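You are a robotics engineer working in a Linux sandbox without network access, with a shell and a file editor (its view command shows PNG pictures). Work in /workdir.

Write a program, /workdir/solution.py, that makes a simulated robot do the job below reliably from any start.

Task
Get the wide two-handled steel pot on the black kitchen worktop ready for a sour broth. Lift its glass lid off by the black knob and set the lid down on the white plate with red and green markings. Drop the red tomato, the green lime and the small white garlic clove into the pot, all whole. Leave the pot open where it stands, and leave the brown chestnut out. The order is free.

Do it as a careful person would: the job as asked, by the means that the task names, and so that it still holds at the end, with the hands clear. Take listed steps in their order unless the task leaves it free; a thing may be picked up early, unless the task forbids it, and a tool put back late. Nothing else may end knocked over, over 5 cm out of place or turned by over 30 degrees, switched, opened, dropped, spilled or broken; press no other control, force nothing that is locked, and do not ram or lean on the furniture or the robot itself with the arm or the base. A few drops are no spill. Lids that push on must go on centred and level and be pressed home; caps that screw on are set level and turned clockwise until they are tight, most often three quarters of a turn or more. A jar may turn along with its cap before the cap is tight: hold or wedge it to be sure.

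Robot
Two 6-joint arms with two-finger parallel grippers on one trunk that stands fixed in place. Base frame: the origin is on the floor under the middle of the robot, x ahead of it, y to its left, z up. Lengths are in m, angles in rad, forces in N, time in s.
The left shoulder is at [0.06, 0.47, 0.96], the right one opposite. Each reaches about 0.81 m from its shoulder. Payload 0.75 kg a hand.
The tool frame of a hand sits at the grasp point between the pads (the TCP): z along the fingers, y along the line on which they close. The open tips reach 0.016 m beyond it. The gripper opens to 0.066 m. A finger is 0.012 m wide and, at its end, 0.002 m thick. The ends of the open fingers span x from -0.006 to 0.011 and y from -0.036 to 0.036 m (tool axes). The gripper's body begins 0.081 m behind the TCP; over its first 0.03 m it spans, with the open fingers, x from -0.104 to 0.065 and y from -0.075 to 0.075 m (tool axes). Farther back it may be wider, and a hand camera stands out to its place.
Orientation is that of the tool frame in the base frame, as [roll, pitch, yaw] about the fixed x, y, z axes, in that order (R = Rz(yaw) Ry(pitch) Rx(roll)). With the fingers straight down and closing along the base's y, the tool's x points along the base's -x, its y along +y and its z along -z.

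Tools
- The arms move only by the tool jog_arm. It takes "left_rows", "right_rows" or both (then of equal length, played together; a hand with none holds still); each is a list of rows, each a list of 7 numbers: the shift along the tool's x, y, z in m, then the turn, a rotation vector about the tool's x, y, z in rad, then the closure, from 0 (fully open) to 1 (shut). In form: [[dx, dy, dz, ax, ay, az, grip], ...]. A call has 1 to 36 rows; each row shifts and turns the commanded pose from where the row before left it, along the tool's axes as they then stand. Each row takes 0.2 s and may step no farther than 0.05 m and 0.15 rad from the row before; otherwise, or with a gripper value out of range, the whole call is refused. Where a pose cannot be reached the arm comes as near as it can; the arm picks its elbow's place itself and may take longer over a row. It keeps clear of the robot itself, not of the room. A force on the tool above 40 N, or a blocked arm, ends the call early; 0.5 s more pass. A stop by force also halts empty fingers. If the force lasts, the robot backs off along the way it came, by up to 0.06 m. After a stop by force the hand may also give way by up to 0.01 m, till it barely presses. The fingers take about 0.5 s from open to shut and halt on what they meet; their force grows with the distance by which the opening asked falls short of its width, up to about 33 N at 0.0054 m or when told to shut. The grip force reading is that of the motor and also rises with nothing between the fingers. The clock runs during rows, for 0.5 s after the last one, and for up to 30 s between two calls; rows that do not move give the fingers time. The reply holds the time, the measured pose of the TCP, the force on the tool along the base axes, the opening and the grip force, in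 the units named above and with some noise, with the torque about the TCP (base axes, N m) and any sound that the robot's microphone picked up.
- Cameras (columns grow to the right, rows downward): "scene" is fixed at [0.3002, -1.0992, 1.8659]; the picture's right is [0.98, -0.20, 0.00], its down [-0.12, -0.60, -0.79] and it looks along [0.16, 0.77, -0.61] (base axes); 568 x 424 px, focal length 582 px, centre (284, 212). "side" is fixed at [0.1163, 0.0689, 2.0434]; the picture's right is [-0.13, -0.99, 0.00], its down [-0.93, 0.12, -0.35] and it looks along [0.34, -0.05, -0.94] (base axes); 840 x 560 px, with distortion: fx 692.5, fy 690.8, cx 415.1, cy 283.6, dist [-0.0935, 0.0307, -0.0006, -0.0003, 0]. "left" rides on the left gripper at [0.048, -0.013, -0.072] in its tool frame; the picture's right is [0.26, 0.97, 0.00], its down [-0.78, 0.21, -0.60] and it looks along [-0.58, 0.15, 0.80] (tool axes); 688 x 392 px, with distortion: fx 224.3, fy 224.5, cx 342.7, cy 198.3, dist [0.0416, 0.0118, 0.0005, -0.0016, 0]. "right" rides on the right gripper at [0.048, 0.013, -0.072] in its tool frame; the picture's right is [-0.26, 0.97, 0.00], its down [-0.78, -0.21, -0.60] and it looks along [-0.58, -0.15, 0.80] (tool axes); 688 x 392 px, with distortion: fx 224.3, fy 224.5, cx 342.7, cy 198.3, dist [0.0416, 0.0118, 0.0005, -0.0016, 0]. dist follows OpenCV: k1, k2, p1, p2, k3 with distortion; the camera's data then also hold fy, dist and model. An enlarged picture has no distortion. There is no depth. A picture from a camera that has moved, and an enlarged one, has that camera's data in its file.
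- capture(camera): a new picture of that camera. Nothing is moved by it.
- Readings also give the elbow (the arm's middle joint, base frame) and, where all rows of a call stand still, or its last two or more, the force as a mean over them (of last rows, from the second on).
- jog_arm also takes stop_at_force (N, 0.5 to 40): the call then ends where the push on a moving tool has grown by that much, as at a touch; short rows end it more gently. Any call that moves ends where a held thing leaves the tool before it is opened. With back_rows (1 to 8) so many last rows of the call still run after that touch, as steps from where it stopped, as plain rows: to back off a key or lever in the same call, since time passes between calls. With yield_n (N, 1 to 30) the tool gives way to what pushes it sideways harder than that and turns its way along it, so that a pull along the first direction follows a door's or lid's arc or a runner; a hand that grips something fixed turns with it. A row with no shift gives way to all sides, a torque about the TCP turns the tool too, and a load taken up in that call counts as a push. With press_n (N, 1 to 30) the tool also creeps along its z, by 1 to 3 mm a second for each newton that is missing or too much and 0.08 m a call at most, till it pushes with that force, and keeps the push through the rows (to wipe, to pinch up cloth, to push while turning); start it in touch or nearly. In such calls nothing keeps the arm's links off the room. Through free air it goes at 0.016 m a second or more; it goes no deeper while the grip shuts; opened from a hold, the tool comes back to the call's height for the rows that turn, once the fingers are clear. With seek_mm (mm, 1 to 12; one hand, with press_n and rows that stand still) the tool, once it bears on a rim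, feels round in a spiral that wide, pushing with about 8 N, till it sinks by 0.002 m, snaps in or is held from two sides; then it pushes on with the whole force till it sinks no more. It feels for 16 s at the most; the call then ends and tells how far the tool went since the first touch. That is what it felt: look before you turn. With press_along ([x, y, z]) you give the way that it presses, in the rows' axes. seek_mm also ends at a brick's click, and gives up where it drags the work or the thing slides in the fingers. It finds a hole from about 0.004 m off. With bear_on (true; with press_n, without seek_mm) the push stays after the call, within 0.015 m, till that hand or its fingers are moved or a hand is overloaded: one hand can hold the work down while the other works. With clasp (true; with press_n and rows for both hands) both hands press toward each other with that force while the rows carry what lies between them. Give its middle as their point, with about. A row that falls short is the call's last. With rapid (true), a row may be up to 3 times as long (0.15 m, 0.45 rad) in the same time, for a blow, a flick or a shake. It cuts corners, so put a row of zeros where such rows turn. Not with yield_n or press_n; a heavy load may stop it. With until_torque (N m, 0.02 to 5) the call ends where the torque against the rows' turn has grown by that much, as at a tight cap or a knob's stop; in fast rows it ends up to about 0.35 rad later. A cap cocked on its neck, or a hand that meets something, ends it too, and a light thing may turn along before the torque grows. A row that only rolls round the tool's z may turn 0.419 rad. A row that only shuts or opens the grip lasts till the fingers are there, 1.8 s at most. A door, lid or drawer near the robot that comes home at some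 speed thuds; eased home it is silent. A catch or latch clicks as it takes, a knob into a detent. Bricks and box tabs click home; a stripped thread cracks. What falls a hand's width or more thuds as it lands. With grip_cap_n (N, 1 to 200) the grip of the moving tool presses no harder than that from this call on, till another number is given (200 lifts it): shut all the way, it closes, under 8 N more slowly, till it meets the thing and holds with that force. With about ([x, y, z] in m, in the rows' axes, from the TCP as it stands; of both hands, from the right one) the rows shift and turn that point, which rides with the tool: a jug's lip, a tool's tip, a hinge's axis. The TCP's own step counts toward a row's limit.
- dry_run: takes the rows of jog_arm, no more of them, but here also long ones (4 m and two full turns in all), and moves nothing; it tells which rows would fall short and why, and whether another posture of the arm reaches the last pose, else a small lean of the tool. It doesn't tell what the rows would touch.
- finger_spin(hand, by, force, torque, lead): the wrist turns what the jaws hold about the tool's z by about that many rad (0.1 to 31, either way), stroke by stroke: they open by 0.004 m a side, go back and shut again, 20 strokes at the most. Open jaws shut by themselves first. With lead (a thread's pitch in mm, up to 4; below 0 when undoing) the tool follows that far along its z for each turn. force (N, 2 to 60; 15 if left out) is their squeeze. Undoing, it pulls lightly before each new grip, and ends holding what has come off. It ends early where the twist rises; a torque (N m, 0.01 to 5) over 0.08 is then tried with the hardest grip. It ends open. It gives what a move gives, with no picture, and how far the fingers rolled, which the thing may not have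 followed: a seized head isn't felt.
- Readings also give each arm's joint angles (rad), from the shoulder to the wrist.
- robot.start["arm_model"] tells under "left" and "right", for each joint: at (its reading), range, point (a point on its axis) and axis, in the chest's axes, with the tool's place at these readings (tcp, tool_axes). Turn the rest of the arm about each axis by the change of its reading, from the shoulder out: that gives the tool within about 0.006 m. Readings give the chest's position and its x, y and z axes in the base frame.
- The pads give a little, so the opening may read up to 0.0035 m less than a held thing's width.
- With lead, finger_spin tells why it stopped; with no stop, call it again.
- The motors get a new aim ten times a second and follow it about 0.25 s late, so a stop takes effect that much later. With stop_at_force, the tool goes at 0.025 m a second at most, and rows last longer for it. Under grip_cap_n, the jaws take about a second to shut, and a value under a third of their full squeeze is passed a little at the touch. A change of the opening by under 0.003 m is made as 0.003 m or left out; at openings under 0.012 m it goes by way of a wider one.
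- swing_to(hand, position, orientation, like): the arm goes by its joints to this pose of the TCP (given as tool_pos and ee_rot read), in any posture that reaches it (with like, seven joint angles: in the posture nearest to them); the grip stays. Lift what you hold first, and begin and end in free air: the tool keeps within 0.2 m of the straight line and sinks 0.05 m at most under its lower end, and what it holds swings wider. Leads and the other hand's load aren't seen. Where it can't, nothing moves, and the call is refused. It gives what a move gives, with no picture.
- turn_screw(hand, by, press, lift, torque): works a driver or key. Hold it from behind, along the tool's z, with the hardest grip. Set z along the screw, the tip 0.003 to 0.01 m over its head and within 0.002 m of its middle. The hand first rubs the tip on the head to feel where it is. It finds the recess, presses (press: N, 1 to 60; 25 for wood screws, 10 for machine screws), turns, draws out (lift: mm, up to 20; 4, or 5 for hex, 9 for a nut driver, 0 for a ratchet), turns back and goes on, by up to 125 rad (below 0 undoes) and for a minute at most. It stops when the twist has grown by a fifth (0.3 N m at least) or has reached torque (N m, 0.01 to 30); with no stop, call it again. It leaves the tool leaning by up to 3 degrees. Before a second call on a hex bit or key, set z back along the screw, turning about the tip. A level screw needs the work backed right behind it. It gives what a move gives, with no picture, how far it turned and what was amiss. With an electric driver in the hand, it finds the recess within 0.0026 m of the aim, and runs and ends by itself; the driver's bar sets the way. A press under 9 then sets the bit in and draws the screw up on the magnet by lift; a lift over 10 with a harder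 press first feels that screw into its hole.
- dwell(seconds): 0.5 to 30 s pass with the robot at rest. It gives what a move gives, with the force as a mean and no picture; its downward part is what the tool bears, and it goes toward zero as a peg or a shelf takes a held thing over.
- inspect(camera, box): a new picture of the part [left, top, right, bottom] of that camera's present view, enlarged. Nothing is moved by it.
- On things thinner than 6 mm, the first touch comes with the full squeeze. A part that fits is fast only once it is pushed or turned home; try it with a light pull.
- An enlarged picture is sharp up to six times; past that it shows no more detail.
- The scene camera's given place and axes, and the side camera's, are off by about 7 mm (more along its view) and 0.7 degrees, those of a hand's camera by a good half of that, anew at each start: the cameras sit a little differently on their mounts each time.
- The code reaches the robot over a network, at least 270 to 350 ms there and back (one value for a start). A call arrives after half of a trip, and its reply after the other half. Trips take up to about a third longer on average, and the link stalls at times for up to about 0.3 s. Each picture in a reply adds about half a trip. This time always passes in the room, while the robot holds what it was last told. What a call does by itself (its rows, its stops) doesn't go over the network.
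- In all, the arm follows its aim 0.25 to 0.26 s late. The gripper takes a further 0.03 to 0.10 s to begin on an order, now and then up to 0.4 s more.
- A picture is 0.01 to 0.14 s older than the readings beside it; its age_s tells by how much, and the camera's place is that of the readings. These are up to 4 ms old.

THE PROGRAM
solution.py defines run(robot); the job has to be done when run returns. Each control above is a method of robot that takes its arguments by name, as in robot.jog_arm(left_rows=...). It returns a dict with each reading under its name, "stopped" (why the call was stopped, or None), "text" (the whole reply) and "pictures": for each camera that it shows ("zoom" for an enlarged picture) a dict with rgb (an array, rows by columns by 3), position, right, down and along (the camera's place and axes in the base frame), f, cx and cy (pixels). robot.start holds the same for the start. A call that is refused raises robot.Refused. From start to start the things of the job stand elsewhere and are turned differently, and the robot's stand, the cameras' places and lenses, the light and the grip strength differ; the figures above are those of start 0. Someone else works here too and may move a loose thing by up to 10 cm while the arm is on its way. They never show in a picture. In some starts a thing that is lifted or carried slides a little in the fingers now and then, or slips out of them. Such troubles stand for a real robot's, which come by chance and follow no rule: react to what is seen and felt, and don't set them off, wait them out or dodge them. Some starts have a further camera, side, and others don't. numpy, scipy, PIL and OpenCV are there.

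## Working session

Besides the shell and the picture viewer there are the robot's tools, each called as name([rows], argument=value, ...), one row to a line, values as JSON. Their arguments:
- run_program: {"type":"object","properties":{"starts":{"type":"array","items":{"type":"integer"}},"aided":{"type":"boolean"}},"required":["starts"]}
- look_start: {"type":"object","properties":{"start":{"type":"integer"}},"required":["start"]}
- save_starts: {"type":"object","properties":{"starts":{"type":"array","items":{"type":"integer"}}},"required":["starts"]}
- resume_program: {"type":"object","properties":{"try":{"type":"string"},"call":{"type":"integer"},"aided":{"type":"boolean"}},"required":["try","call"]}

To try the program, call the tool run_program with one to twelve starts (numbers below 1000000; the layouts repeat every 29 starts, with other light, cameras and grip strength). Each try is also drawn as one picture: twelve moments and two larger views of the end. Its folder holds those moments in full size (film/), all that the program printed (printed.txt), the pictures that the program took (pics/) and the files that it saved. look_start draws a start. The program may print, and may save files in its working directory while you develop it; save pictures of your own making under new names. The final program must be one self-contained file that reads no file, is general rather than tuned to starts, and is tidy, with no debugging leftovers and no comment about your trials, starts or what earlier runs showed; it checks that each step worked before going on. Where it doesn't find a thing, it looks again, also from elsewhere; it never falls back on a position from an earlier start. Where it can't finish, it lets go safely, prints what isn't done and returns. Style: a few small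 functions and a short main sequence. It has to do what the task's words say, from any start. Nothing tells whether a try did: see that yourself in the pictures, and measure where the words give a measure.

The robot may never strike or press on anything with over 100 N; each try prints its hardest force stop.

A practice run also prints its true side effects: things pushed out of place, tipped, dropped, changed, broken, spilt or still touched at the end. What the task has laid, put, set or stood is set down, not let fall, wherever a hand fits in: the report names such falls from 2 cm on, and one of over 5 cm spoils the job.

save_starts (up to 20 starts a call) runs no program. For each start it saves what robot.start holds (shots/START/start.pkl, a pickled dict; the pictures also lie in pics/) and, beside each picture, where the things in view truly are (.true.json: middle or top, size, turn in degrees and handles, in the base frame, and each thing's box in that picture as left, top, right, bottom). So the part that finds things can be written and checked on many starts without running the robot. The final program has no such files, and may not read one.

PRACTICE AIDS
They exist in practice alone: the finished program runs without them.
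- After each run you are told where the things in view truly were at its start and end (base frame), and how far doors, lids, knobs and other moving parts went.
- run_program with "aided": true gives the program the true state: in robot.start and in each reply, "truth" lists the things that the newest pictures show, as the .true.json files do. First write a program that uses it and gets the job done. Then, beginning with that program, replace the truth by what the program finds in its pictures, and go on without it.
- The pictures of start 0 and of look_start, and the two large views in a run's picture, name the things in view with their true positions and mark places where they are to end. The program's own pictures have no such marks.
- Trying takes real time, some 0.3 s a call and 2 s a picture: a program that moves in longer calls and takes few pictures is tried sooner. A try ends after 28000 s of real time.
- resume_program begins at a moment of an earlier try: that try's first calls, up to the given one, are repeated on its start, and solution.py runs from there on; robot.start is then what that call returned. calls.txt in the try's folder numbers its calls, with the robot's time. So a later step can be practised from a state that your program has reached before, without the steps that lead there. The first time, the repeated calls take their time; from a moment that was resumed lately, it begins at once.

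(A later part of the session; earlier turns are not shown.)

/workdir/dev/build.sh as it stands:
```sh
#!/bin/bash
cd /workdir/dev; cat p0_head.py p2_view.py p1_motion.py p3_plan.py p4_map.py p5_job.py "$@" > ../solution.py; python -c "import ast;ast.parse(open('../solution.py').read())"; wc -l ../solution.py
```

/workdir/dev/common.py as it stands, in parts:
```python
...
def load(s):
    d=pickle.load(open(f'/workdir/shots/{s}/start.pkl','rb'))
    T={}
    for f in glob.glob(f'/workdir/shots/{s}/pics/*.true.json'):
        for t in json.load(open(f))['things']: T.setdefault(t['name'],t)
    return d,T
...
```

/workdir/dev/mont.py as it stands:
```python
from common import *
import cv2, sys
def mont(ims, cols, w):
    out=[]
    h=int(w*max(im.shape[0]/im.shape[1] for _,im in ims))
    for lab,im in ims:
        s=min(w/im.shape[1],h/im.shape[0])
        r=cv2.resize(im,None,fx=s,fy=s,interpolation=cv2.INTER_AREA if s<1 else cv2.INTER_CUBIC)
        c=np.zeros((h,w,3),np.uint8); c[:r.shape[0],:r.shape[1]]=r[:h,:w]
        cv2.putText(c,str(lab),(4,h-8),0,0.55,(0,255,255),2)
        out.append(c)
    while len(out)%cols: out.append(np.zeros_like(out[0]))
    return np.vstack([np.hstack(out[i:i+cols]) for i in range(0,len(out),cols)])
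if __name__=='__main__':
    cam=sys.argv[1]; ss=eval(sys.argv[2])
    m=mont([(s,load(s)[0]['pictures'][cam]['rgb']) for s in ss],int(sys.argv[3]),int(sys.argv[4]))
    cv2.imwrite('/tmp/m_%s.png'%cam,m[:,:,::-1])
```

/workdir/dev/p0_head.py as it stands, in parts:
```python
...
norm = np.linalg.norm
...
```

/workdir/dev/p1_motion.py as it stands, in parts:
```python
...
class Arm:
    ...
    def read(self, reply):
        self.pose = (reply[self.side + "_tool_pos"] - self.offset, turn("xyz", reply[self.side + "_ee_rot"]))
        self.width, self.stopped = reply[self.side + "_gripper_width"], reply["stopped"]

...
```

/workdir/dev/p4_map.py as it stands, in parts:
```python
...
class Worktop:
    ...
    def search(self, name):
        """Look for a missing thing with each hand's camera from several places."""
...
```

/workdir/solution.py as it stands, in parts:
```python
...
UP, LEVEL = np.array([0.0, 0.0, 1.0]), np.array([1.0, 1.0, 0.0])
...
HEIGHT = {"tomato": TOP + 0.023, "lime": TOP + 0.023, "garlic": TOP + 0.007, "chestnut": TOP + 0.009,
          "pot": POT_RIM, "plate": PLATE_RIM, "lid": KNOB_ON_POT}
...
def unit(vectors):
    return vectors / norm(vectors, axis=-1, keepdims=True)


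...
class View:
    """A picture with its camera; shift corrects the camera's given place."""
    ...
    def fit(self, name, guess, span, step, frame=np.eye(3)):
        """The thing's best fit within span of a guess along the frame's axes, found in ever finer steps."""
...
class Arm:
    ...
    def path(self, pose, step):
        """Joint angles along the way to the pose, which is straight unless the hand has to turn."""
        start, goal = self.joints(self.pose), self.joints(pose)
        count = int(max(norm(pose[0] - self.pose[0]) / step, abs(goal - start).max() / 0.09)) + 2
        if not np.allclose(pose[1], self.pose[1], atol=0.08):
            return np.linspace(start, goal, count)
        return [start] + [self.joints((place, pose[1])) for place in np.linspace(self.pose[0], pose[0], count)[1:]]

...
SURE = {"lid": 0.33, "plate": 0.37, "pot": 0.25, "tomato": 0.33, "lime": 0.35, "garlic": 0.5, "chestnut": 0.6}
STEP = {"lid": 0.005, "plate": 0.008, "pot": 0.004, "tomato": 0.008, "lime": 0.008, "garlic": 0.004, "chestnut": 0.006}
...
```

```bash
cd /workdir/runs/021_start0; cat printed.txt | head -40; grep -n STEP notes.txt; awk 'NR>=1' notes.txt | sed -n '/STEP/,$p' | cut -c1-190 | awk -F'[][]' '$2>=84 && $2<=165' | head -170
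```

```text
layout 0 []
[call 47 stopped: stopped in row 7 (left hand): the held thing left the tool; the commanded pose is now the ]
Trouble: there is no way to the pot for the garlic
[call 150 stopped: stopped in row 5 (right hand): the force on the tool passed its limit at 40 N (the reading]
Trouble: the hand is held up short of the garlic
Trouble: the garlic is not where it was seen
Trouble: the hand is held up short of the garlic
Trouble: the garlic is not where it was seen
Trouble: the hand is held up short of the garlic
Not done: the garlic is not in the pot.
liR liL toL liR gaL gaL gaR gaR gaR gaL gaR gaR calls 250 pictures 77 time 533.0 no side
15:[9] STEP right lid goal [0.586, -0.377, 0.989] tilt 58 bend 1.34 room 0.034 front 0.482 cpu 0.0
52:[30] STEP left lime goal [0.522, 0.02, 0.943] tilt 32 bend 1.03 room 0.037 front 0.482 cpu 7.7
93:[54] STEP left tomato goal None tilt 50 bend 0.64 room 0.020 front 0.482 cpu 0.3
129:[74] STEP right lime goal None tilt 50 bend 0.71 room 0.024 front 0.482 cpu 1.4
164:[94] STEP left garlic goal None tilt 32 bend 1.88 room 0.035 front 0.482 cpu 0.2
202:[118] STEP left garlic goal [0.542, 0.04, 0.927] tilt 32 bend 1.90 room 0.035 front 0.482 cpu 0.3
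237:[139] STEP right garlic goal None tilt 50 bend 0.64 room 0.022 front 0.482 cpu 0.4
275:[162] STEP right garlic goal None tilt 45 bend 0.68 room 0.024 front 0.482 cpu 0.5
300:[175] STEP right garlic goal None tilt 39 bend 0.63 room 0.031 front 0.482 cpu 0.5
338:[199] STEP left garlic goal [0.542, 0.04, 0.927] tilt 32 bend 0.87 room 0.035 front 0.482 cpu 0.3
372:[219] STEP right garlic goal None tilt 45 bend 0.61 room 0.022 front 0.482 cpu 0.4
397:[232] STEP right garlic goal None tilt 39 bend 0.63 room 0.031 front 0.482 cpu 0.4
[84] GRIP right 1.0 w 0.0529 [0.529, 0.007, 0.943]
[85] GRIP right 1.0 w 0.0536 [0.53, 0.007, 0.943]
[86]   move r move2 [0.509, -0.01, 1.06] err [0.6, 1.9, -3.0] bend 0.55 sag [2, 29, 3, 1, 4, 3] w 0.0536
[87]   move r move2 [0.589, -0.189, 1.06] err [-3.4, -1.0, -0.2] bend 0.75 sag [4, 15, 25, -3, -1, 4] w 0.0536
[88]   see pot ([0.578, -0.17, 1.005], 0.41, [-7.0, -22.2, 0.0]) 
[89]   move r move2 [0.589, -0.189, 1.005] err [4.0, 0.5, 4.3] bend 0.90 sag [0, 20, 8, 4, -2, -6] w 0.0536
[90] GRIP right 0.0 w 0.0659 [0.593, -0.189, 1.008]
[91]   move r move2 [0.589, -0.189, 1.06] err [1.2, -0.9, -2.0] bend 0.72 sag [1, 28, -1, -6, 6, 3] w 0.0659
[92]   move r move2 [0.573, -0.199, 1.12] err [-0.8, 0.2, 2.5] bend 0.58 sag [4, 21, 5, -12, 0, 9] w 0.0659
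[93]   move r move2 [0.368, -0.489, 1.175] err [-4.6, 2.6, 8.3] bend 1.82 sag [1, -3, 4, 11, -3, 2] w 0.0659
[94]   see lid ([0.59, -0.376, 0.989], 0.58, [-2.9, -13.2, -1.0]) 
[94]   see plate NONE 
[94]   see pot ([0.578, -0.171, 1.005], 0.59, [-7.5, -23.2, 0.0]) 
[94]   see tomato ([0.57, -0.151, 0.943], 0.36, [-2.7, -13.0, -7.0]) in pot
[94]   see lime NONE in pot
[94]   see garlic NONE 
[94]   see chestnut ([0.686, 0.111, 0.929], 0.66, [-11.9, -22.0, 0.0]) 
[94] STEP left garlic goal None tilt 32 bend 1.88 room 0.035 front 0.482 cpu 0.2
[95]   move l move2 [0.416, 0.409, 1.12] err [-0.4, -2.9, 2.7] bend 1.60 sag [-16, 20, -6, 16, 10, -20] w 0.0659
[96]   move l move2 [0.416, 0.409, 1.042] err [-0.4, 0.9, 0.8] bend 1.86 sag [-16, 20, -10, 22, 17, -25] w 0.0659
[97]   see pot ([0.578, -0.171, 1.005], 0.59, [-7.5, -23.2, 0.0]) 
[97]   see plate NONE 
[97]   see chestnut ([0.684, 0.109, 0.929], 0.67, [-13.8, -23.9, 0.0]) 
[97]   see garlic NONE 
[97]   see lid ([0.59, -0.375, 0.989], 0.58, [-2.6, -12.3, -1.0]) 
[98] LOOK clove [0.483, 0.377, 0.924] score 0.71 range 0.210 from guess [-1.3, -23.9, -2.7] ('from truth', [-14.4, -19.8, -2.7])
[98]    offset [7.3, -2.2, -4.5]
[99]   move l move2 [0.448, 0.405, 0.991] err [-1.4, 3.3, -2.5] bend 1.90 sag [-9, 17, 1, 24, 11, -26] w 0.0659
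[100] LOOK clove [0.487, 0.402, 0.928] score 0.67 range 0.149 from guess [3.1, 0.4, 1.3] ('from truth', [-10.0, 4.6, 1.3])
[100]    offset [10.4, -1.8, -3.2]
[101]   move l move2 [0.462, 0.404, 0.968] err [2.1, -0.6, 1.8] bend 1.87 sag [-10, 21, -9, 25, 16, -27] w 0.0659
[102] LOOK clove [0.485, 0.401, 0.927] score 0.65 range 0.123 from guess [1.4, 0.0, 0.1] ('from truth', [-11.7, 4.2, 0.1])
[102]    offset [11.8, -1.8, -3.1]
[103]   move l move2 [0.479, 0.402, 0.94] err [-0.1, 1.3, 0.6] bend 1.86 sag [-6, 18, -8, 21, 17, -23] w 0.0659
[104] GRIP left 1.0 w 0.0166 [0.481, 0.403, 0.941]
[105] GRIP left 1.0 w 0.0166 [0.482, 0.403, 0.941]
[106]   move l move2 [0.479, 0.402, 1.06] err [-1.2, -0.9, 1.5] bend 1.59 sag [-7, 10, -2, 16, 10, -17] w 0.0166
[107]   move l move2 [0.479, 0.402, 1.06] err [0.7, 0.7, -4.1] bend 1.59 sag [-8, 19, -2, 24, 13, -24] w 0.0166
[108]   move l move2 [0.479, 0.402, 0.96] err [-1.8, 0.1, 0.8] bend 1.83 sag [-8, 12, 5, 21, 12, -22] w 0.0166
[109]   move l move2 [0.479, 0.402, 0.96] err [2.3, 0.4, -0.3] bend 1.82 sag [-9, 18, 0, 34, 8, -34] w 0.0166
[110]   move l move2 [0.479, 0.402, 0.934] err [1.5, -0.2, 5.4] bend 1.87 sag [-9, 9, -5, 33, 8, -34] w 0.0170
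[111] GRIP left 0.0 w 0.0648 [0.48, 0.39, 0.94]
[112]   move l move2 [0.479, 0.402, 1.06] err [-0.2, -4.5, -0.4] bend 1.58 sag [-15, 16, -15, 21, 21, -21] w 0.0659
[113]   move l move2 [0.479, 0.397, 1.12] err [1.5, -1.7, -5.3] bend 1.39 sag [-13, 25, -9, 9, 13, -14] w 0.0659
[114]   move l move2 [0.368, 0.472, 1.173] err [-3.8, -2.6, 7.2] bend 1.82 sag [-36, 6, -11, 39, 13, -41] w 0.0659
[115]   see lid ([0.59, -0.376, 0.989], 0.58, [-2.6, -12.9, -1.0]) 
[115]   see plate NONE 
[115]   see pot ([0.578, -0.171, 1.005], 0.59, [-7.5, -23.2, 0.0]) 
[115]   see tomato ([0.57, -0.151, 0.943], 0.36, [-2.7, -13.0, -7.0]) in pot
[115]   see lime NONE in pot
[115]   see garlic NONE 
[115]   see chestnut ([0.684, 0.108, 0.929], 0.65, [-13.8, -25.0, 0.0]) 
[116]   move l move2 [0.387, 0.438, 1.173] err [-1.5, -3.7, 3.0] bend 1.38 sag [-18, 18, -6, 12, 11, -15] w 0.0659
[117]   see garlic ([0.473, 0.402, 0.927], 0.67, [-22.6, 5.1, 0.0]) 
[118]   move l move2 [0.368, 0.472, 1.173] err [-4.8, -4.6, 7.8] bend 1.81 sag [-34, -1, -1, 39, 6, -42] w 0.0659
[118] STEP left garlic goal [0.542, 0.04, 0.927] tilt 32 bend 1.90 room 0.035 front 0.482 cpu 0.3
[119]   move l move2 [0.406, 0.413, 1.12] err [-0.3, -3.4, 1.8] bend 1.63 sag [-18, 20, -2, 19, 4, -18] w 0.0659
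[120]   move l move2 [0.406, 0.413, 1.042] err [-1.5, 0.5, -0.3] bend 1.88 sag [-16, 16, 0, 16, 8, -18] w 0.0659
[121]   see pot ([0.578, -0.171, 1.005], 0.59, [-7.5, -23.2, 0.0]) 
[121]   see plate NONE 
[121]   see chestnut ([0.683, 0.109, 0.929], 0.66, [-14.5, -24.2, 0.0]) 
[121]   see lid ([0.591, -0.375, 0.989], 0.57, [-2.2, -12.0, -1.0]) 
[121]   see garlic NONE 
[122] LOOK clove [0.477, 0.401, 0.929] score 0.71 range 0.208 from guess [3.4, -1.3, 1.8] ('from truth', [-19.2, 3.9, 1.8])
[122]    offset [15.1, -3.1, -1.3]
[123]   move l move2 [0.438, 0.408, 0.991] err [1.0, 2.3, 1.2] bend 1.89 sag [-13, 15, -2, 26, 8, -16] w 0.0659
[124] LOOK clove [0.477, 0.402, 0.926] score 0.68 range 0.151 from guess [3.2, 0.3, -0.9] ('from truth', [-19.3, 5.4, -0.9])
[124]    offset [18.4, -2.8, -2.2]
[125]   move l move2 [0.452, 0.406, 0.968] err [0.4, 1.6, -0.3] bend 1.88 sag [-8, 18, -4, 20, 12, -20] w 0.0659
[126] LOOK clove [0.475, 0.402, 0.926] score 0.65 range 0.124 from guess [2.0, -0.4, -0.7] ('from truth', [-20.6, 4.7, -0.7])
[126]    offset [20.4, -3.2, -3.0]
[127]   move l move2 [0.469, 0.403, 0.94] err [2.3, 0.8, 0.3] bend 1.86 sag [-8, 23, -11, 31, 12, -29] w 0.0659
[128] GRIP left 1.0 w 0.0163 [0.472, 0.403, 0.94]
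[129] GRIP left 1.0 w 0.0166 [0.473, 0.403, 0.94]
[130]   move l move2 [0.469, 0.403, 1.06] err [-2.3, -5.1, 2.2] bend 1.60 sag [-14, 13, -5, 15, 7, -16] w 0.0166
[131]   move l move2 [0.511, 0.066, 1.06] err [4.8, 1.1, -10.5] bend 0.54 sag [-6, 43, -29, 8, 22, -1] w 0.0166
[132]   move l move2 [0.539, 0.043, 0.96] err [3.3, 3.1, -0.1] bend 0.61 sag [-1, 45, -31, 17, 20, -9] w 0.0166
[133]   move l move2 [0.539, 0.043, 0.934] err [-0.4, -0.6, 2.9] bend 0.69 sag [0, 38, -25, 8, 14, -11] w 0.0166
[134]   move l move2 [0.539, 0.043, 0.928] err [0.1, -1.0, 8.8] bend 0.69 sag [-2, 30, -37, 11, 25, -2] w 0.0166
[135] GRIP left 0.0 w 0.0648 [0.527, 0.027, 0.938]
[136]   move l move2 [0.511, 0.066, 1.06] err [-0.9, -2.8, -11.8] bend 0.57 sag [-6, 47, -35, 10, 26, -8] w 0.0659
[137]   move l move2 [0.479, 0.091, 1.12] err [0.4, -0.8, 1.9] bend 0.55 sag [-6, 54, -53, 8, 36, -7] w 0.0659
[138]   move l move2 [0.36, 0.473, 1.173] err [-10.8, -4.7, -0.3] bend 1.87 sag [-41, 1, -5, 49, 8, -51] w 0.0659
[139]   see lid ([0.59, -0.376, 0.989], 0.58, [-2.6, -12.9, -1.0]) 
[139]   see plate NONE 
[139]   see pot ([0.578, -0.171, 1.005], 0.57, [-7.5, -23.2, 0.0]) 
[139]   see tomato ([0.571, -0.15, 0.943], 0.36, [-2.2, -12.5, -7.0]) in pot
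[139]   see lime NONE in pot
[139]   see garlic NONE 
[139]   see chestnut ([0.685, 0.108, 0.929], 0.66, [-12.7, -25.0, 0.0]) 
[139] STEP right garlic goal None tilt 50 bend 0.64 room 0.022 front 0.482 cpu 0.4
[140]   move r move2 [0.459, -0.018, 1.12] err [1.1, 0.7, 0.3] bend 0.81 sag [0, 23, -2, -4, 0, 0] w 0.0659
[141]   move r move2 [0.459, -0.018, 1.016] err [-1.6, 0.6, -2.1] bend 1.14 sag [4, 26, -3, -5, 6, -3] w 0.0659
[142]   see pot ([0.577, -0.171, 1.005], 0.57, [-7.5, -23.2, 0.0]) 
[142]   see plate NONE 
[142]   see chestnut ([0.685, 0.11, 0.929], 0.66, [-12.7, -23.1, 0.0]) 
[142]   see lid ([0.59, -0.376, 0.989], 0.58, [-2.6, -12.9, -1.0]) 
[142]   see garlic NONE 
[143] LOOK clove [0.55, 0.001, 0.924] score 0.57 range 0.208 from guess [7.9, -39.3, -2.6] ('from truth', [-9.1, -31.3, -2.6])
[143]    offset [19.7, -20.5, -8.0]
[144]   move r move2 [0.497, 0.009, 0.977] err [0.4, -2.0, 0.7] bend 1.11 sag [0, 21, 2, 2, 6, -4] w 0.0659
[145] LOOK clove [0.545, 0.044, 0.927] score 0.42 range 0.162 from guess [3.4, 4.1, 0.1] ('from truth', [-13.6, 12.1, 0.1])
[145]    offset [23.1, -16.5, -7.8]
[146]   move r move2 [0.514, 0.02, 0.96] err [0.1, 1.9, 15.5] bend 0.96 sag [3, 3, -4, -6, 5, -17] w 0.0659
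[147]   move r move2 [0.514, 0.02, 0.96] err [0.6, 2.4, 14.7] bend 0.96 sag [5, -14, -9, -17, -3, -46] w 0.0659
[148]   move r move2 [0.514, 0.02, 0.96] err [1.1, 2.3, 14.9] bend 0.96 sag [8, -28, -19, -32, -5, -60] w 0.0659
[149] LOOK clove [0.554, 0.049, 0.92] score 0.41 range 0.151 from guess [11.5, 8.8, -7.1] ('from truth', [-5.5, 16.8, -7.1])
[149]    offset [34.6, -7.7, -14.9]
[150] STOP stopped in row 5 (right hand): the force on the tool passed its limit at 40 N (the readings are from after the stop); the commanded pose is now the measured one
[150] says: stopped in row 5 (right hand): the force on the tool passed its limit at 40 N (the readings are from after the stop); the commanded pose is now the measured one
[151]   move r move2 [0.535, 0.035, 0.938] err [1.6, 2.8, 46.1] bend 0.68 sag [11, -41, -38, -44, 3, -60] w 0.0659
[152]   move r move2 [0.535, 0.035, 0.938] err [0.3, 2.6, 42.9] bend 0.71 sag [13, -41, -33, -53, -13, -60] w 0.0659
[153]   move r move2 [0.535, 0.035, 0.938] err [-2.9, 1.4, 43.6] bend 0.71 sag [17, -41, -29, -43, -2, -60] w 0.0659
[154]   move r move2 [0.505, 0.01, 1.12] err [-29.8, 8.6, 52.0] bend 0.61 sag [60, -41, -3, -60, -20, -60] w 0.0659
[155]   move r move2 [0.345, -0.462, 1.185] err [8.6, -24.3, 50.0] bend 1.74 sag [-60, -29, -56, 60, -12, -60] w 0.0659
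[156]   see lid ([0.59, -0.376, 0.989], 0.58, [-2.6, -12.6, -1.0]) 
[156]   see plate NONE 
[156]   see pot ([0.607, -0.155, 1.005], 0.6, [-7.7, -23.7, 0.0]) 
[156]   see tomato ([0.602, -0.131, 0.943], 0.37, [-3.4, -13.3, -7.0]) in pot
[156]   see lime ([0.653, -0.142, 0.943], 0.39, [-6.7, -18.6, -4.0]) in pot
[156]   see garlic NONE 
[156]   see chestnut ([0.468, -0.185, 0.929], 0.69, [-229.9, -318.2, 0.0]) 
[157]   move l move2 [0.378, 0.439, 1.173] err [0.9, -4.8, -0.4] bend 1.38 sag [-19, 32, -10, 10, 14, -15] w 0.0659
[158]   see garlic NONE 
[159]   move l move2 [0.386, 0.236, 1.173] err [5.6, -5.6, -1.6] bend 1.09 sag [-3, 53, -34, 0, 16, -1] w 0.0659
[160]   see garlic ([0.519, 0.049, 0.927], 0.67, [-40.3, 16.8, 0.0]) 
[161]   move l move2 [0.36, 0.473, 1.173] err [-2.6, -5.0, 6.5] bend 1.80 sag [-31, 13, -13, 31, 19, -28] w 0.0659
[162]   move r move2 [0.345, -0.462, 1.185] err [-7.1, -15.5, 72.7] bend 1.75 sag [-60, -41, -56, 60, -25, -60] w 0.0659
[162] STEP right garlic goal None tilt 45 bend 0.68 room 0.024 front 0.482 cpu 0.5
[163]   move r move2 [0.454, -0.018, 1.12] err [-45.2, -3.4, 97.5] bend 0.83 sag [60, -41, 14, -60, -2, -60] w 0.0659
[164]   move r move2 [0.454, -0.018, 1.024] err [12.2, -12.3, 72.7] bend 1.07 sag [31, -41, -40, -53, 15, -60] w 0.0659
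[165]   see pot ([0.607, -0.155, 1.005], 0.6, [-7.7, -23.7, 0.0]) 
[165]   see plate NONE 
[165]   see chestnut ([0.468, -0.18, 0.929], 0.7, [-229.5, -313.0, 0.0]) 
[165]   see lid ([0.59, -0.376, 0.989], 0.58, [-2.9, -12.9, -1.0]) 
[165]   see garlic NONE 
```

```bash
cd /workdir/dev; cat common.py runs.py | head -80; ls ../runs | sed 's/_start.*//' | uniq -c
```

```text
import pickle, json, glob, os, numpy as np
def load(s):
    d=pickle.load(open(f'/workdir/shots/{s}/start.pkl','rb'))
    T={}
    for f in glob.glob(f'/workdir/shots/{s}/pics/*.true.json'):
        for t in json.load(open(f))['things']: T.setdefault(t['name'],t)
    return d,T
def starts():
    return sorted(int(x) for x in os.listdir('/workdir/shots'))
import pickle, cv2, numpy as np, glob, os
from mont import mont
def log(run):
    L=pickle.load(open(f'/workdir/runs/{run}/log.pkl','rb'))
    files=[f for f in sorted(glob.glob(f'/workdir/runs/{run}/pics/*.png')) if not os.path.basename(f).startswith('000')]
    caps=[e for e in L[1:] if e['pictures']]
    if len(files)!=len(caps): print('picture count differs',run,len(files),len(caps))
    for e,f in zip(caps,files): e['file']=f
    return L
def pic(run,e,cam=None):
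    cam=cam or list(e['pictures'])[0]
    f=e['file'] if e['n'] else f'/workdir/runs/{run}/pics/000_{cam}.png'
    c=dict(e['pictures'][cam]); c['rgb']=cv2.imread(f)[:,:,::-1].copy(); return c
      1 003
      1 004
      2 005
      2 006
      1 008
      8 009
      2 010
      3 011
      4 012
      6 013
     12 014
     12 015
      1 016
      1 017
      1 018
     12 019
      6 020
      8 021
```

```bash
cd /workdir/runs/021_start50; cat printed.txt; grep -n STEP notes.txt; cut -c1-190 notes.txt | awk -F'[][]' '$2>=120 && $2<=146' | grep -v '  see'
```

```text
layout 21 []
Trouble: the tomato is not where it was seen
Trouble: there is no way to the pot for the lime
[call 136 stopped: stopped in row 3 (left hand): the force on the tool passed its limit at 40 N (the readings]
[call 137 stopped: stopped in row 3 (left hand): the force on the tool passed its limit at 40 N (the readings]
[call 138 stopped: stopped in row 3 (left hand): the force on the tool passed its limit at 40 N (the readings]
liR toL gaL liL toL toR liL calls 142 pictures 46 time 297.3 no side
12:[6] STEP right lid goal [0.625, -0.407, 0.989] tilt 58 bend 1.22 room 0.034 front 0.494 cpu 0.0
49:[27] STEP left tomato goal [0.534, 0.06, 0.943] tilt 39 bend 0.69 room 0.022 front 0.494 cpu 3.3
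73:[36] STEP left garlic goal None tilt 32 bend 1.34 room 0.035 front 0.494 cpu 7.7
110:[56] STEP left lime goal None tilt 32 bend 0.67 room 0.037 front 0.494 cpu 0.4
146:[77] STEP left tomato goal [0.534, 0.02, 0.943] tilt 55 bend 0.47 room 0.024 front 0.494 cpu 6.6
183:[99] STEP right tomato goal None tilt 50 bend 0.58 room 0.024 front 0.494 cpu 0.3
218:[119] STEP left lime goal None tilt 32 bend 0.66 room 0.037 front 0.494 cpu 0.2
[120]   move l move2 [0.503, 0.18, 1.12] err [0.9, -1.6, 3.2] bend 0.55 sag [-2, 29, -21, 5, 9, 4] w 0.0659
[121]   move l move2 [0.545, 0.15, 1.044] err [0.4, 0.2, 0.1] bend 0.51 sag [0, 35, -35, -1, 18, 8] w 0.0659
[123] LOOK lime [0.611, 0.173, 0.95] score 0.57 range 0.200 from guess [11.3, -0.8, 7.3] ('from truth', [20.0, -0.8, 7.3])
[123]    offset [-7.1, -9.7, 14.6]
[124]   move l move2 [0.574, 0.163, 0.993] err [0.1, -0.7, -0.8] bend 0.50 sag [-2, 35, -31, 3, 13, 10] w 0.0659
[125] LOOK lime [0.599, 0.174, 0.937] score 0.56 range 0.144 from guess [-0.8, 0.1, -5.8] ('from truth', [8.0, 0.1, -5.8])
[125]    offset [-7.8, -9.6, 8.8]
[126]   move l move2 [0.588, 0.169, 0.97] err [-0.2, 0.3, -1.6] bend 0.56 sag [-1, 37, -32, 1, 15, 4] w 0.0659
[127] LOOK lime [0.597, 0.173, 0.941] score 0.49 range 0.115 from guess [-2.5, -0.9, -2.3] ('from truth', [6.3, -0.9, -2.3])
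[127]    offset [-10.3, -10.5, 6.6]
[128]   move l move2 [0.604, 0.176, 0.942] err [-0.1, 1.2, 0.3] bend 0.59 sag [-2, 36, -27, 9, 16, 2] w 0.0659
[129] GRIP left 1.0 w 0.0428 [0.604, 0.178, 0.94]
[130] GRIP left 1.0 w 0.0420 [0.604, 0.178, 0.938]
[131]   move l move2 [0.562, 0.199, 1.06] err [-0.6, -1.8, -2.8] bend 0.58 sag [-2, 43, -34, 0, 21, 8] w 0.0420
[132]   move l move2 [0.551, -0.097, 1.06] err [1.5, 1.0, 2.7] bend 0.56 sag [0, 41, -36, 1, 17, 11] w 0.0420
[134]   move l move2 [0.565, -0.114, 1.035] err [0.6, 0.8, -1.9] bend 0.34 sag [0, 45, -43, 11, 31, 1] w 0.0421
[135] GRIP left 0.0 w 0.0659 [0.566, -0.113, 1.034]
[136] STOP stopped in row 3 (left hand): the force on the tool passed its limit at 40 N (the readings are from after the stop); the commanded pose is now the measured one
[136] says: stopped in row 3 (left hand): the force on the tool passed its limit at 40 N (the readings are from after the stop); the commanded pose is now the measured one
[137] STOP stopped in row 3 (left hand): the force on the tool passed its limit at 40 N (the readings are from after the stop); the commanded pose is now the measured one
[137] says: stopped in row 3 (left hand): the force on the tool passed its limit at 40 N (the readings are from after the stop); the commanded pose is now the measured one
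[138] STOP stopped in row 3 (left hand): the force on the tool passed its limit at 40 N (the readings are from after the stop); the commanded pose is now the measured one
[138] says: stopped in row 3 (left hand): the force on the tool passed its limit at 40 N (the readings are from after the stop); the commanded pose is now the measured one
[139]   move l move2 [0.551, -0.097, 1.06] err [2.1, -2.3, -20.1] bend 0.56 sag [1, 74, -45, 2, 26, 7] w 0.0659
[140]   move l move2 [0.535, -0.078, 1.12] err [-1.2, -0.6, 3.2] bend 0.57 sag [1, 73, -53, -16, 34, 23] w 0.0659
[141]   move l move2 [0.39, 0.481, 1.163] err [-9.4, -3.6, 1.7] bend 1.87 sag [-48, 20, -6, 60, -4, -49] w 0.0659
```

```bash
cd /workdir/dev; cat > t_err.py <<'E'
import re,glob,sys,numpy as np,ast
from collections import defaultdict
rows=defaultdict(list); errs=defaultdict(list); sd=defaultdict(list)
for f in sorted(sum([glob.glob(f'/workdir/runs/{p}_*/notes.txt') for p in sys.argv[1:]],[])):
    L=open(f).read().split('\n'); step=None; k=0; prev={'left':np.zeros(3),'right':np.zeros(3)}; last=None; inpick=False
    for i,l in enumerate(L):
        m=re.search(r'STEP (\w+) (\w+)',l)
        if m: step=m.groups(); k=0; last=None; inpick=False
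        m=re.search(r"LOOK (\w+) (\[.*?\]) score ([\d.-]+).*from guess (\[.*?\]) \('from truth', (\[.*?\])",l)
        if m:
            if last is not None: errs[k].append((np.linalg.norm(last),f,i))
            off=np.array(ast.literal_eval(re.search(r'\[[^\]]*,.*\]',L[i+1].split('offset')[1]).group(0)))
            g=np.array(ast.literal_eval(m.group(4))); t=np.array(ast.literal_eval(m.group(5)))
            raw=t+(off-g)   # raw reading frame minus truth
            p=np.array(ast.literal_eval(m.group(2)))
            sh=np.array([0.06,0.47 if step[0]=='left' else -0.47]); d=p[:2]-sh; d/=np.linalg.norm(d)
            if float(m.group(3))>0.3 and np.linalg.norm(off)>0: rows[(step[1],k)].append([raw[0],raw[1],raw[2],raw[:2]@d,raw[:2]@[-d[1],d[0]]])
            k+=1; inpick=True
        m=re.search(r'move . \w+ (\[.*?\]) err (\[.*?\])',l)
        if m and inpick: last=np.array(ast.literal_eval(m.group(2)))
        if 'GRIP' in l and inpick:
            errs[k].append((np.linalg.norm(last),f,i)); inpick=False; last=None
np.set_printoptions(precision=1,suppress=True)
for k in sorted(rows):
    a=np.array(rows[k]); print(k,len(a),'x y z radial lateral: mean',a.mean(0),'sd',a.std(0))
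for k in errs:
    e=sorted(errs[k],reverse=True); print('stage',k,len(e),[(round(x[0],1),x[1].split('/')[-2],x[2]) for x in e[:5]])
E
python t_err.py 014 015 019
```

```text
('garlic', 0) 59 x y z radial lateral: mean [-1.7  0.5  1.9 -1.4 -0.1] sd [4.7 4.2 6.2 5.4 3.4]
('garlic', 1) 56 x y z radial lateral: mean [-0.3  0.8  0.3 -0.1  0.2] sd [3.6 4.  4.2 4.  3.8]
('garlic', 2) 53 x y z radial lateral: mean [0.1 0.7 0.1 0.3 0.4] sd [3.1 4.3 3.6 3.  4.4]
('lid', 0) 37 x y z radial lateral: mean [ 1.5  0.9 -2.4  2.1  0. ] sd [11.7 10.5  7.1 11.3 10.9]
('lid', 1) 36 x y z radial lateral: mean [-1.7 -0.2 -1.1 -1.3  0.7] sd [4.8 8.3 5.1 2.3 9.3]
('lid', 2) 36 x y z radial lateral: mean [-1.5 -0.1 -1.  -1.2  0.7] sd [4.1 8.  4.4 2.  8.7]
('lime', 0) 51 x y z radial lateral: mean [-2.6  1.2  0.2 -2.3  1.1] sd [2.9 5.9 6.5 4.3 5.2]
('lime', 1) 51 x y z radial lateral: mean [-1.7  0.7 -0.9 -1.5  0.8] sd [3.1 6.  5.  3.2 6. ]
('lime', 2) 51 x y z radial lateral: mean [-0.8 -0.  -1.6 -0.5  0.3] sd [3.7 6.4 4.1 3.4 6.6]
('tomato', 0) 46 x y z radial lateral: mean [-2.6  1.3  3.6 -2.6  1.2] sd [3.9 5.  4.7 4.8 4.2]
('tomato', 1) 40 x y z radial lateral: mean [-1.6  0.9  2.  -1.5  1.3] sd [3.1 5.2 4.8 3.  5.2]
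('tomato', 2) 40 x y z radial lateral: mean [-0.9  0.9  1.6 -0.8  1.2] sd [3.4 5.1 4.9 2.3 5.7]
stage 1 191 [(np.float64(7.2), '015_start60006', 96), (np.float64(6.2), '015_start60006', 129), (np.float64(5.9), '015_start700007', 155), (np.float64(5.3), '015_start1001', 131), (np.float64(5.0), '014_start33', 62)]
stage 2 183 [(np.float64(6.2), '014_start36', 63), (np.float64(5.7), '014_start49', 63), (np.float64(4.7), '014_start51', 221), (np.float64(4.6), '019_start900009', 66), (np.float64(4.3), '014_start49', 130)]
stage 3 180 [(np.float64(9.9), '019_start555', 232), (np.float64(9.1), '014_start32', 102), (np.float64(6.1), '015_start123456', 32), (np.float64(5.6), '014_start51', 226), (np.float64(3.0), '015_start800008', 203)]
```

```bash
cd /workdir/dev; export OMP_NUM_THREADS=1 OPENBLAS_NUM_THREADS=1; ./build.sh; cat > t_scene.py <<'E'
import sys; sys.path.insert(0,'/workdir')
from solution import *
from common import *
N=dict(tomato='tomato', lime='lime', plate='breakfast plate', lid='steel pot lid')
out=[]
for s in range(0,60):
    d,T=load(s)
    row={}
    for cam in ('scene','side'):
        v=View(d['pictures'][cam])
        for n,t in N.items():
            p=np.array(T[t]['centre'])*LEVEL+HEIGHT[n]*UP
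            th=v.fit(n,p,(0.06,0.06,0),STEP[n])
            if th.score>SURE[n]: row[cam,n]=(p,th.place,v.origin)
    out.append(row)
pickle.dump(out,open('scene_err.pkl','wb'))
np.set_printoptions(precision=1,suppress=True)
for cam in ('scene','side'):
  for n in N:
    e=np.array([1000*(r[cam,n][1]-r[cam,n][0])[:2] for r in out if (cam,n) in r]); print(cam,n,len(e),'mean',e.mean(0),'sd',e.std(0),'max',abs(e).max(0))
for n in ('tomato','lime','plate'):
    a,b=[],[]
    for r in out:
        if ('scene',n) in r and ('scene','lid') in r:
            p,q,o=r['scene','lid']; P,Q,_=r['scene',n]
            a.append(1000*(Q-(q-p)-P)[:2])
            R=Rotation.from_rotvec(np.cross(unit(q-o),unit(p-o))).as_matrix(); ray=R@(Q-o); b.append(1000*(o+ray*(P[2]-o[2])/ray[2]-P)[:2])
    a,b=np.array(a),np.array(b); print(n,'shift: mean',a.mean(0),'sd',a.std(0),'max',abs(a).max(0),'| turn: mean',b.mean(0),'sd',b.std(0),'max',abs(b).max(0))
E
python t_scene.py
```

```text
725 ../solution.py
scene tomato 60 mean [ 0.9 -2. ] sd [10.6 10.1] max [27.5 22.5]
scene lime 60 mean [-0.2 -1.6] sd [10.3 10.7] max [25.  31.5]
scene plate 60 mean [-0.1 -0.4] sd [12.  14.8] max [33.  41.5]
scene lid 60 mean [ 2.  -4.1] sd [11.6 11.9] max [33.8 31.2]
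side tomato 60 mean [-1.1  0.7] sd [6.1 5.7] max [17.5 16. ]
side lime 60 mean [-1.7  0. ] sd [6.4 5.9] max [18. 18.]
side plate 60 mean [-1.5  0.4] sd [6.3 6.2] max [16. 18.]
side lid 60 mean [-1.4 -0.4] sd [6.1 5.3] max [16.9 16.6]
tomato shift: mean [-1.1  2.1] sd [2.9 4.3] max [ 8.1 12.1] | turn: mean [-0.8  1.5] sd [2.5 3.5] max [ 6.4 10.9]
lime shift: mean [-2.2  2.5] sd [3.6 6. ] max [10.1 20.2] | turn: mean [-1.8  1.7] sd [2.9 4. ] max [ 8.1 14.1]
plate shift: mean [-2.1  3.7] sd [3.8 5.5] max [ 9.9 16.1] | turn: mean [-2.5  4.7] sd [3.8 5.4] max [11.8 14.8]
```

```bash
cd /workdir/dev; cat > t_set.py <<'E'
import re,glob,sys,numpy as np,ast
for f in sorted(sum([glob.glob(f'/workdir/runs/{p}_*/notes.txt') for p in sys.argv[1:]],[])):
    L=open(f).read().split('\n')
    for i,l in enumerate(L):
        m=re.search(r'STEP (\w+) (\w+) goal (\[.*?\])',l)
        if m and m.group(2)!='lid':
            j=next((k for k in range(i+1,len(L)) if 'STEP' in L[k] or ('GRIP' in L[k] and ' 0.0 ' in L[k])),None)
            if j is None or 'STEP' in L[j]: continue
            goal=ast.literal_eval(m.group(3)); out=[]
            for k in range(j-6,j):
                mm=re.search(r'move . \w+ (\[.*?\]) err (\[.*?\]).* w ([\d.]+)',L[k])
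                if mm:
                    p=ast.literal_eval(mm.group(1)); e=ast.literal_eval(mm.group(2))
                    if p[2]<0.99: out.append('z%.3f%+.1f w%.1f'%(p[2],e[2],1000*float(mm.group(3))))
                if 'STOP' in L[k]: out.append('STOP')
            nxt=next((L[k] for k in range(j,len(L)) if 'see '+m.group(2) in L[k]),'')
            print(f.split('/')[-2],m.group(2),goal,' | '.join(out),'->',nxt.split('see')[-1][:60])
E
python t_set.py 019 020 021; echo; python t_set.py 015
```

```text
019_start111 lime [0.582, 0.02, 0.943] z0.963+1.7 w42.2 | z0.937+2.5 w41.5 | z0.931+8.1 w41.1 ->  lime ([0.579, 0.022, 0.943], 0.7, [3.1, 5.2, 0.0]) 
019_start111 tomato [0.582, 0.02, 0.943] z0.965-0.9 w52.0 | z0.939+5.5 w51.7 ->  tomato ([0.58, 0.021, 0.943], 0.67, [3.1, 3.7, 0.0]) 
019_start111 garlic [0.582, 0.02, 0.927] z0.959+0.4 w16.7 | z0.933+4.8 w17.3 ->  garlic ([0.582, 0.023, 0.927], 0.7, [2.6, 4.7, 0.0]) 
019_start234567 lime [0.532, 0.04, 0.943] z0.962-5.8 w44.2 | z0.962+1.0 w44.2 | z0.936+4.9 w43.2 ->  lime ([0.528, 0.045, 0.943], 0.64, [2.7, 1.4, 0.0]) 
019_start234567 garlic [0.532, 0.08, 0.927] z0.960+0.3 w16.7 | z0.934+7.2 w16.7 ->  garlic ([0.532, 0.077, 0.927], 0.62, [2.1, 1.9, 0.0]) 
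019_start24 tomato [0.572, 0.04, 0.943] z0.965+6.7 w52.8 | z0.965+0.1 w52.8 | z0.939+5.9 w52.8 ->  tomato ([0.575, 0.044, 0.943], 0.63, [6.1, 10.5, 0.0]) 
019_start24 garlic [0.572, 0.06, 0.927] z0.960+1.3 w16.7 | z0.934+5.4 w16.9 ->  garlic ([0.572, 0.063, 0.927], 0.71, [5.6, 10.7, 0.0]) 
019_start24 lime [0.572, 0.04, 0.943] z0.963+5.7 w40.9 | z0.963-7.6 w40.9 | z0.963+0.4 w40.9 | z0.937+8.3 w40.9 ->  lime ([0.57, 0.036, 0.943], 0.69, [5.1, 11.0, 0.0]) 
019_start33 lime [0.546, 0.0, 0.943] z0.963-3.4 w47.5 | z0.937+4.7 w47.5 ->  lime ([0.546, -0.002, 0.943], 0.65, [-3.5, 7.0, 0.0]) 
019_start33 garlic [0.546, 0.02, 0.927] z0.960+7.8 w16.7 | z0.960-3.4 w16.7 | z0.934+2.9 w17.1 | z0.928+8.9 w17.1 ->  garlic ([0.547, 0.016, 0.927], 0.68, [-4.0, 5.8, 0.0]) 
019_start333 lime [0.54, 0.0, 0.943] z0.963+5.2 w43.9 | z0.963-3.0 w43.9 | z0.937+5.6 w43.9 ->  lime ([0.54, 0.005, 0.943], 0.65, [2.5, -5.0, 0.0]) 
019_start333 garlic [0.54, 0.0, 0.927] z0.960-1.4 w16.7 | z0.934+7.6 w16.7 ->  garlic ([0.535, -0.003, 0.927], 0.63, [1.5, -4.5, 0.0]) 
019_start53 lime [0.57, 0.02, 0.943] z0.963-3.5 w41.6 | z0.937+6.9 w41.4 ->  lime ([0.565, 0.02, 0.943], 0.65, [-4.9, 1.0, 0.0]) 
019_start53 tomato [0.57, 0.02, 0.943] z0.965-0.2 w52.6 | z0.939+3.4 w52.1 ->  tomato ([0.572, 0.017, 0.943], 0.63, [-4.9, 0.3, 0.0]) 
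019_start53 garlic [0.57, 0.02, 0.927] z0.959+1.9 w16.9 | z0.933+5.3 w16.9 ->  garlic ([0.574, 0.021, 0.927], 0.68, [-4.9, 0.2, 0.0]) 
019_start555 lime [0.538, 0.0, 0.943] z0.963+7.2 w47.6 | z0.963-2.7 w47.6 | z0.937+5.1 w47.3 ->  lime ([0.528, -0.007, 0.943], 0.65, [-4.9, 0.1, 0.0]) 
019_start555 garlic [0.538, 0.02, 0.927] z0.959-3.4 w16.8 | z0.933+5.0 w16.8 ->  garlic ([0.541, 0.016, 0.927], 0.66, [-6.5, 0.8, 4.0]) 
021_start0 lime [0.522, 0.02, 0.943] z0.962-1.2 w48.1 | STOP | z0.936-0.4 w44.0 | z0.930+5.4 w44.0 ->  lime ([0.522, 0.008, 0.943], 0.54, [-6.9, -29.0, 0.0]) 
021_start0 garlic [0.542, 0.04, 0.927] z0.960-0.1 w16.6 | z0.934+2.9 w16.6 | z0.928+8.8 w16.6 ->  garlic NONE 
021_start0 garlic [0.542, 0.04, 0.927] z0.960-1.8 w16.6 | z0.934+5.6 w17.0 ->  garlic NONE 
021_start50 tomato [0.534, 0.02, 0.943] z0.968+4.8 w54.0 | z0.968-0.9 w54.0 | z0.942+7.1 w53.9 ->  tomato ([0.534, 0.024, 0.943], 0.64, [7.6, -1.8, 0.0]) 
021_start69 lime [0.546, -0.02, 0.943] z0.963+4.0 w45.5 | z0.937+8.5 w44.9 ->  lime ([0.549, -0.02, 0.943], 0.65, [1.5, -14.8, 0.0]) 
021_start69 garlic [0.546, 0.0, 0.927] z0.960+1.6 w16.9 | z0.934+6.7 w16.9 ->  garlic ([0.545, 0.002, 0.927], 0.69, [2.5, -16.0, 0.0]) 

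015_start1001 lime [0.522, 0.04, 0.943] z0.942+0.2 w66.0 | z0.962+2.4 w44.2 | z0.936+5.2 w43.2 ->  lime ([0.523, 0.041, 0.943], 0.62, [-2.9, 2.5, 0.0]) 
015_start1001 garlic [0.522, 0.06, 0.927] z0.940-0.1 w66.0 | z0.960-1.6 w16.4 | z0.934+7.1 w16.4 ->  garlic ([0.522, 0.058, 0.927], 0.63, [-2.4, 1.2, 0.0]) 
015_start123456 lime [0.548, 0.0, 0.943] z0.943+0.2 w66.0 | z0.963-1.7 w41.6 | z0.937+12.4 w41.6 ->  lime ([0.545, -0.001, 0.943], 0.67, [6.0, -1.5, 0.0]) 
015_start123456 garlic [0.548, 0.02, 0.927] z0.940+0.8 w65.5 | z0.960-0.9 w16.3 | z0.934+8.0 w16.3 ->  garlic ([0.549, 0.023, 0.927], 0.7, [6.5, -3.3, 0.0]) 
015_start234567 lime [0.532, 0.04, 0.943] z0.942-0.0 w66.0 | z0.962+2.4 w43.9 | z0.936+4.8 w42.5 ->  lime ([0.529, 0.044, 0.943], 0.63, [2.1, 0.9, 0.0]) 
015_start234567 garlic [0.532, 0.06, 0.927] z0.940-0.2 w66.0 | z0.960+1.1 w16.3 | z0.934+4.9 w16.3 ->  garlic ([0.537, 0.055, 0.927], 0.62, [7.1, -0.2, 0.0]) 
015_start800008 lime [0.546, 0.0, 0.943] z0.943-1.8 w66.0 | z0.963-3.2 w42.9 | z0.937+6.0 w42.9 ->  lime ([0.539, -0.008, 0.943], 0.67, [1.1, -4.5, 0.0]) 
015_start800008 garlic [0.546, 0.02, 0.927] z0.940+0.8 w66.0 | z0.960+1.3 w16.5 | z0.934+6.2 w16.5 ->  garlic ([0.542, 0.019, 0.927], 0.57, [0.5, -3.3, 0.0]) 
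```

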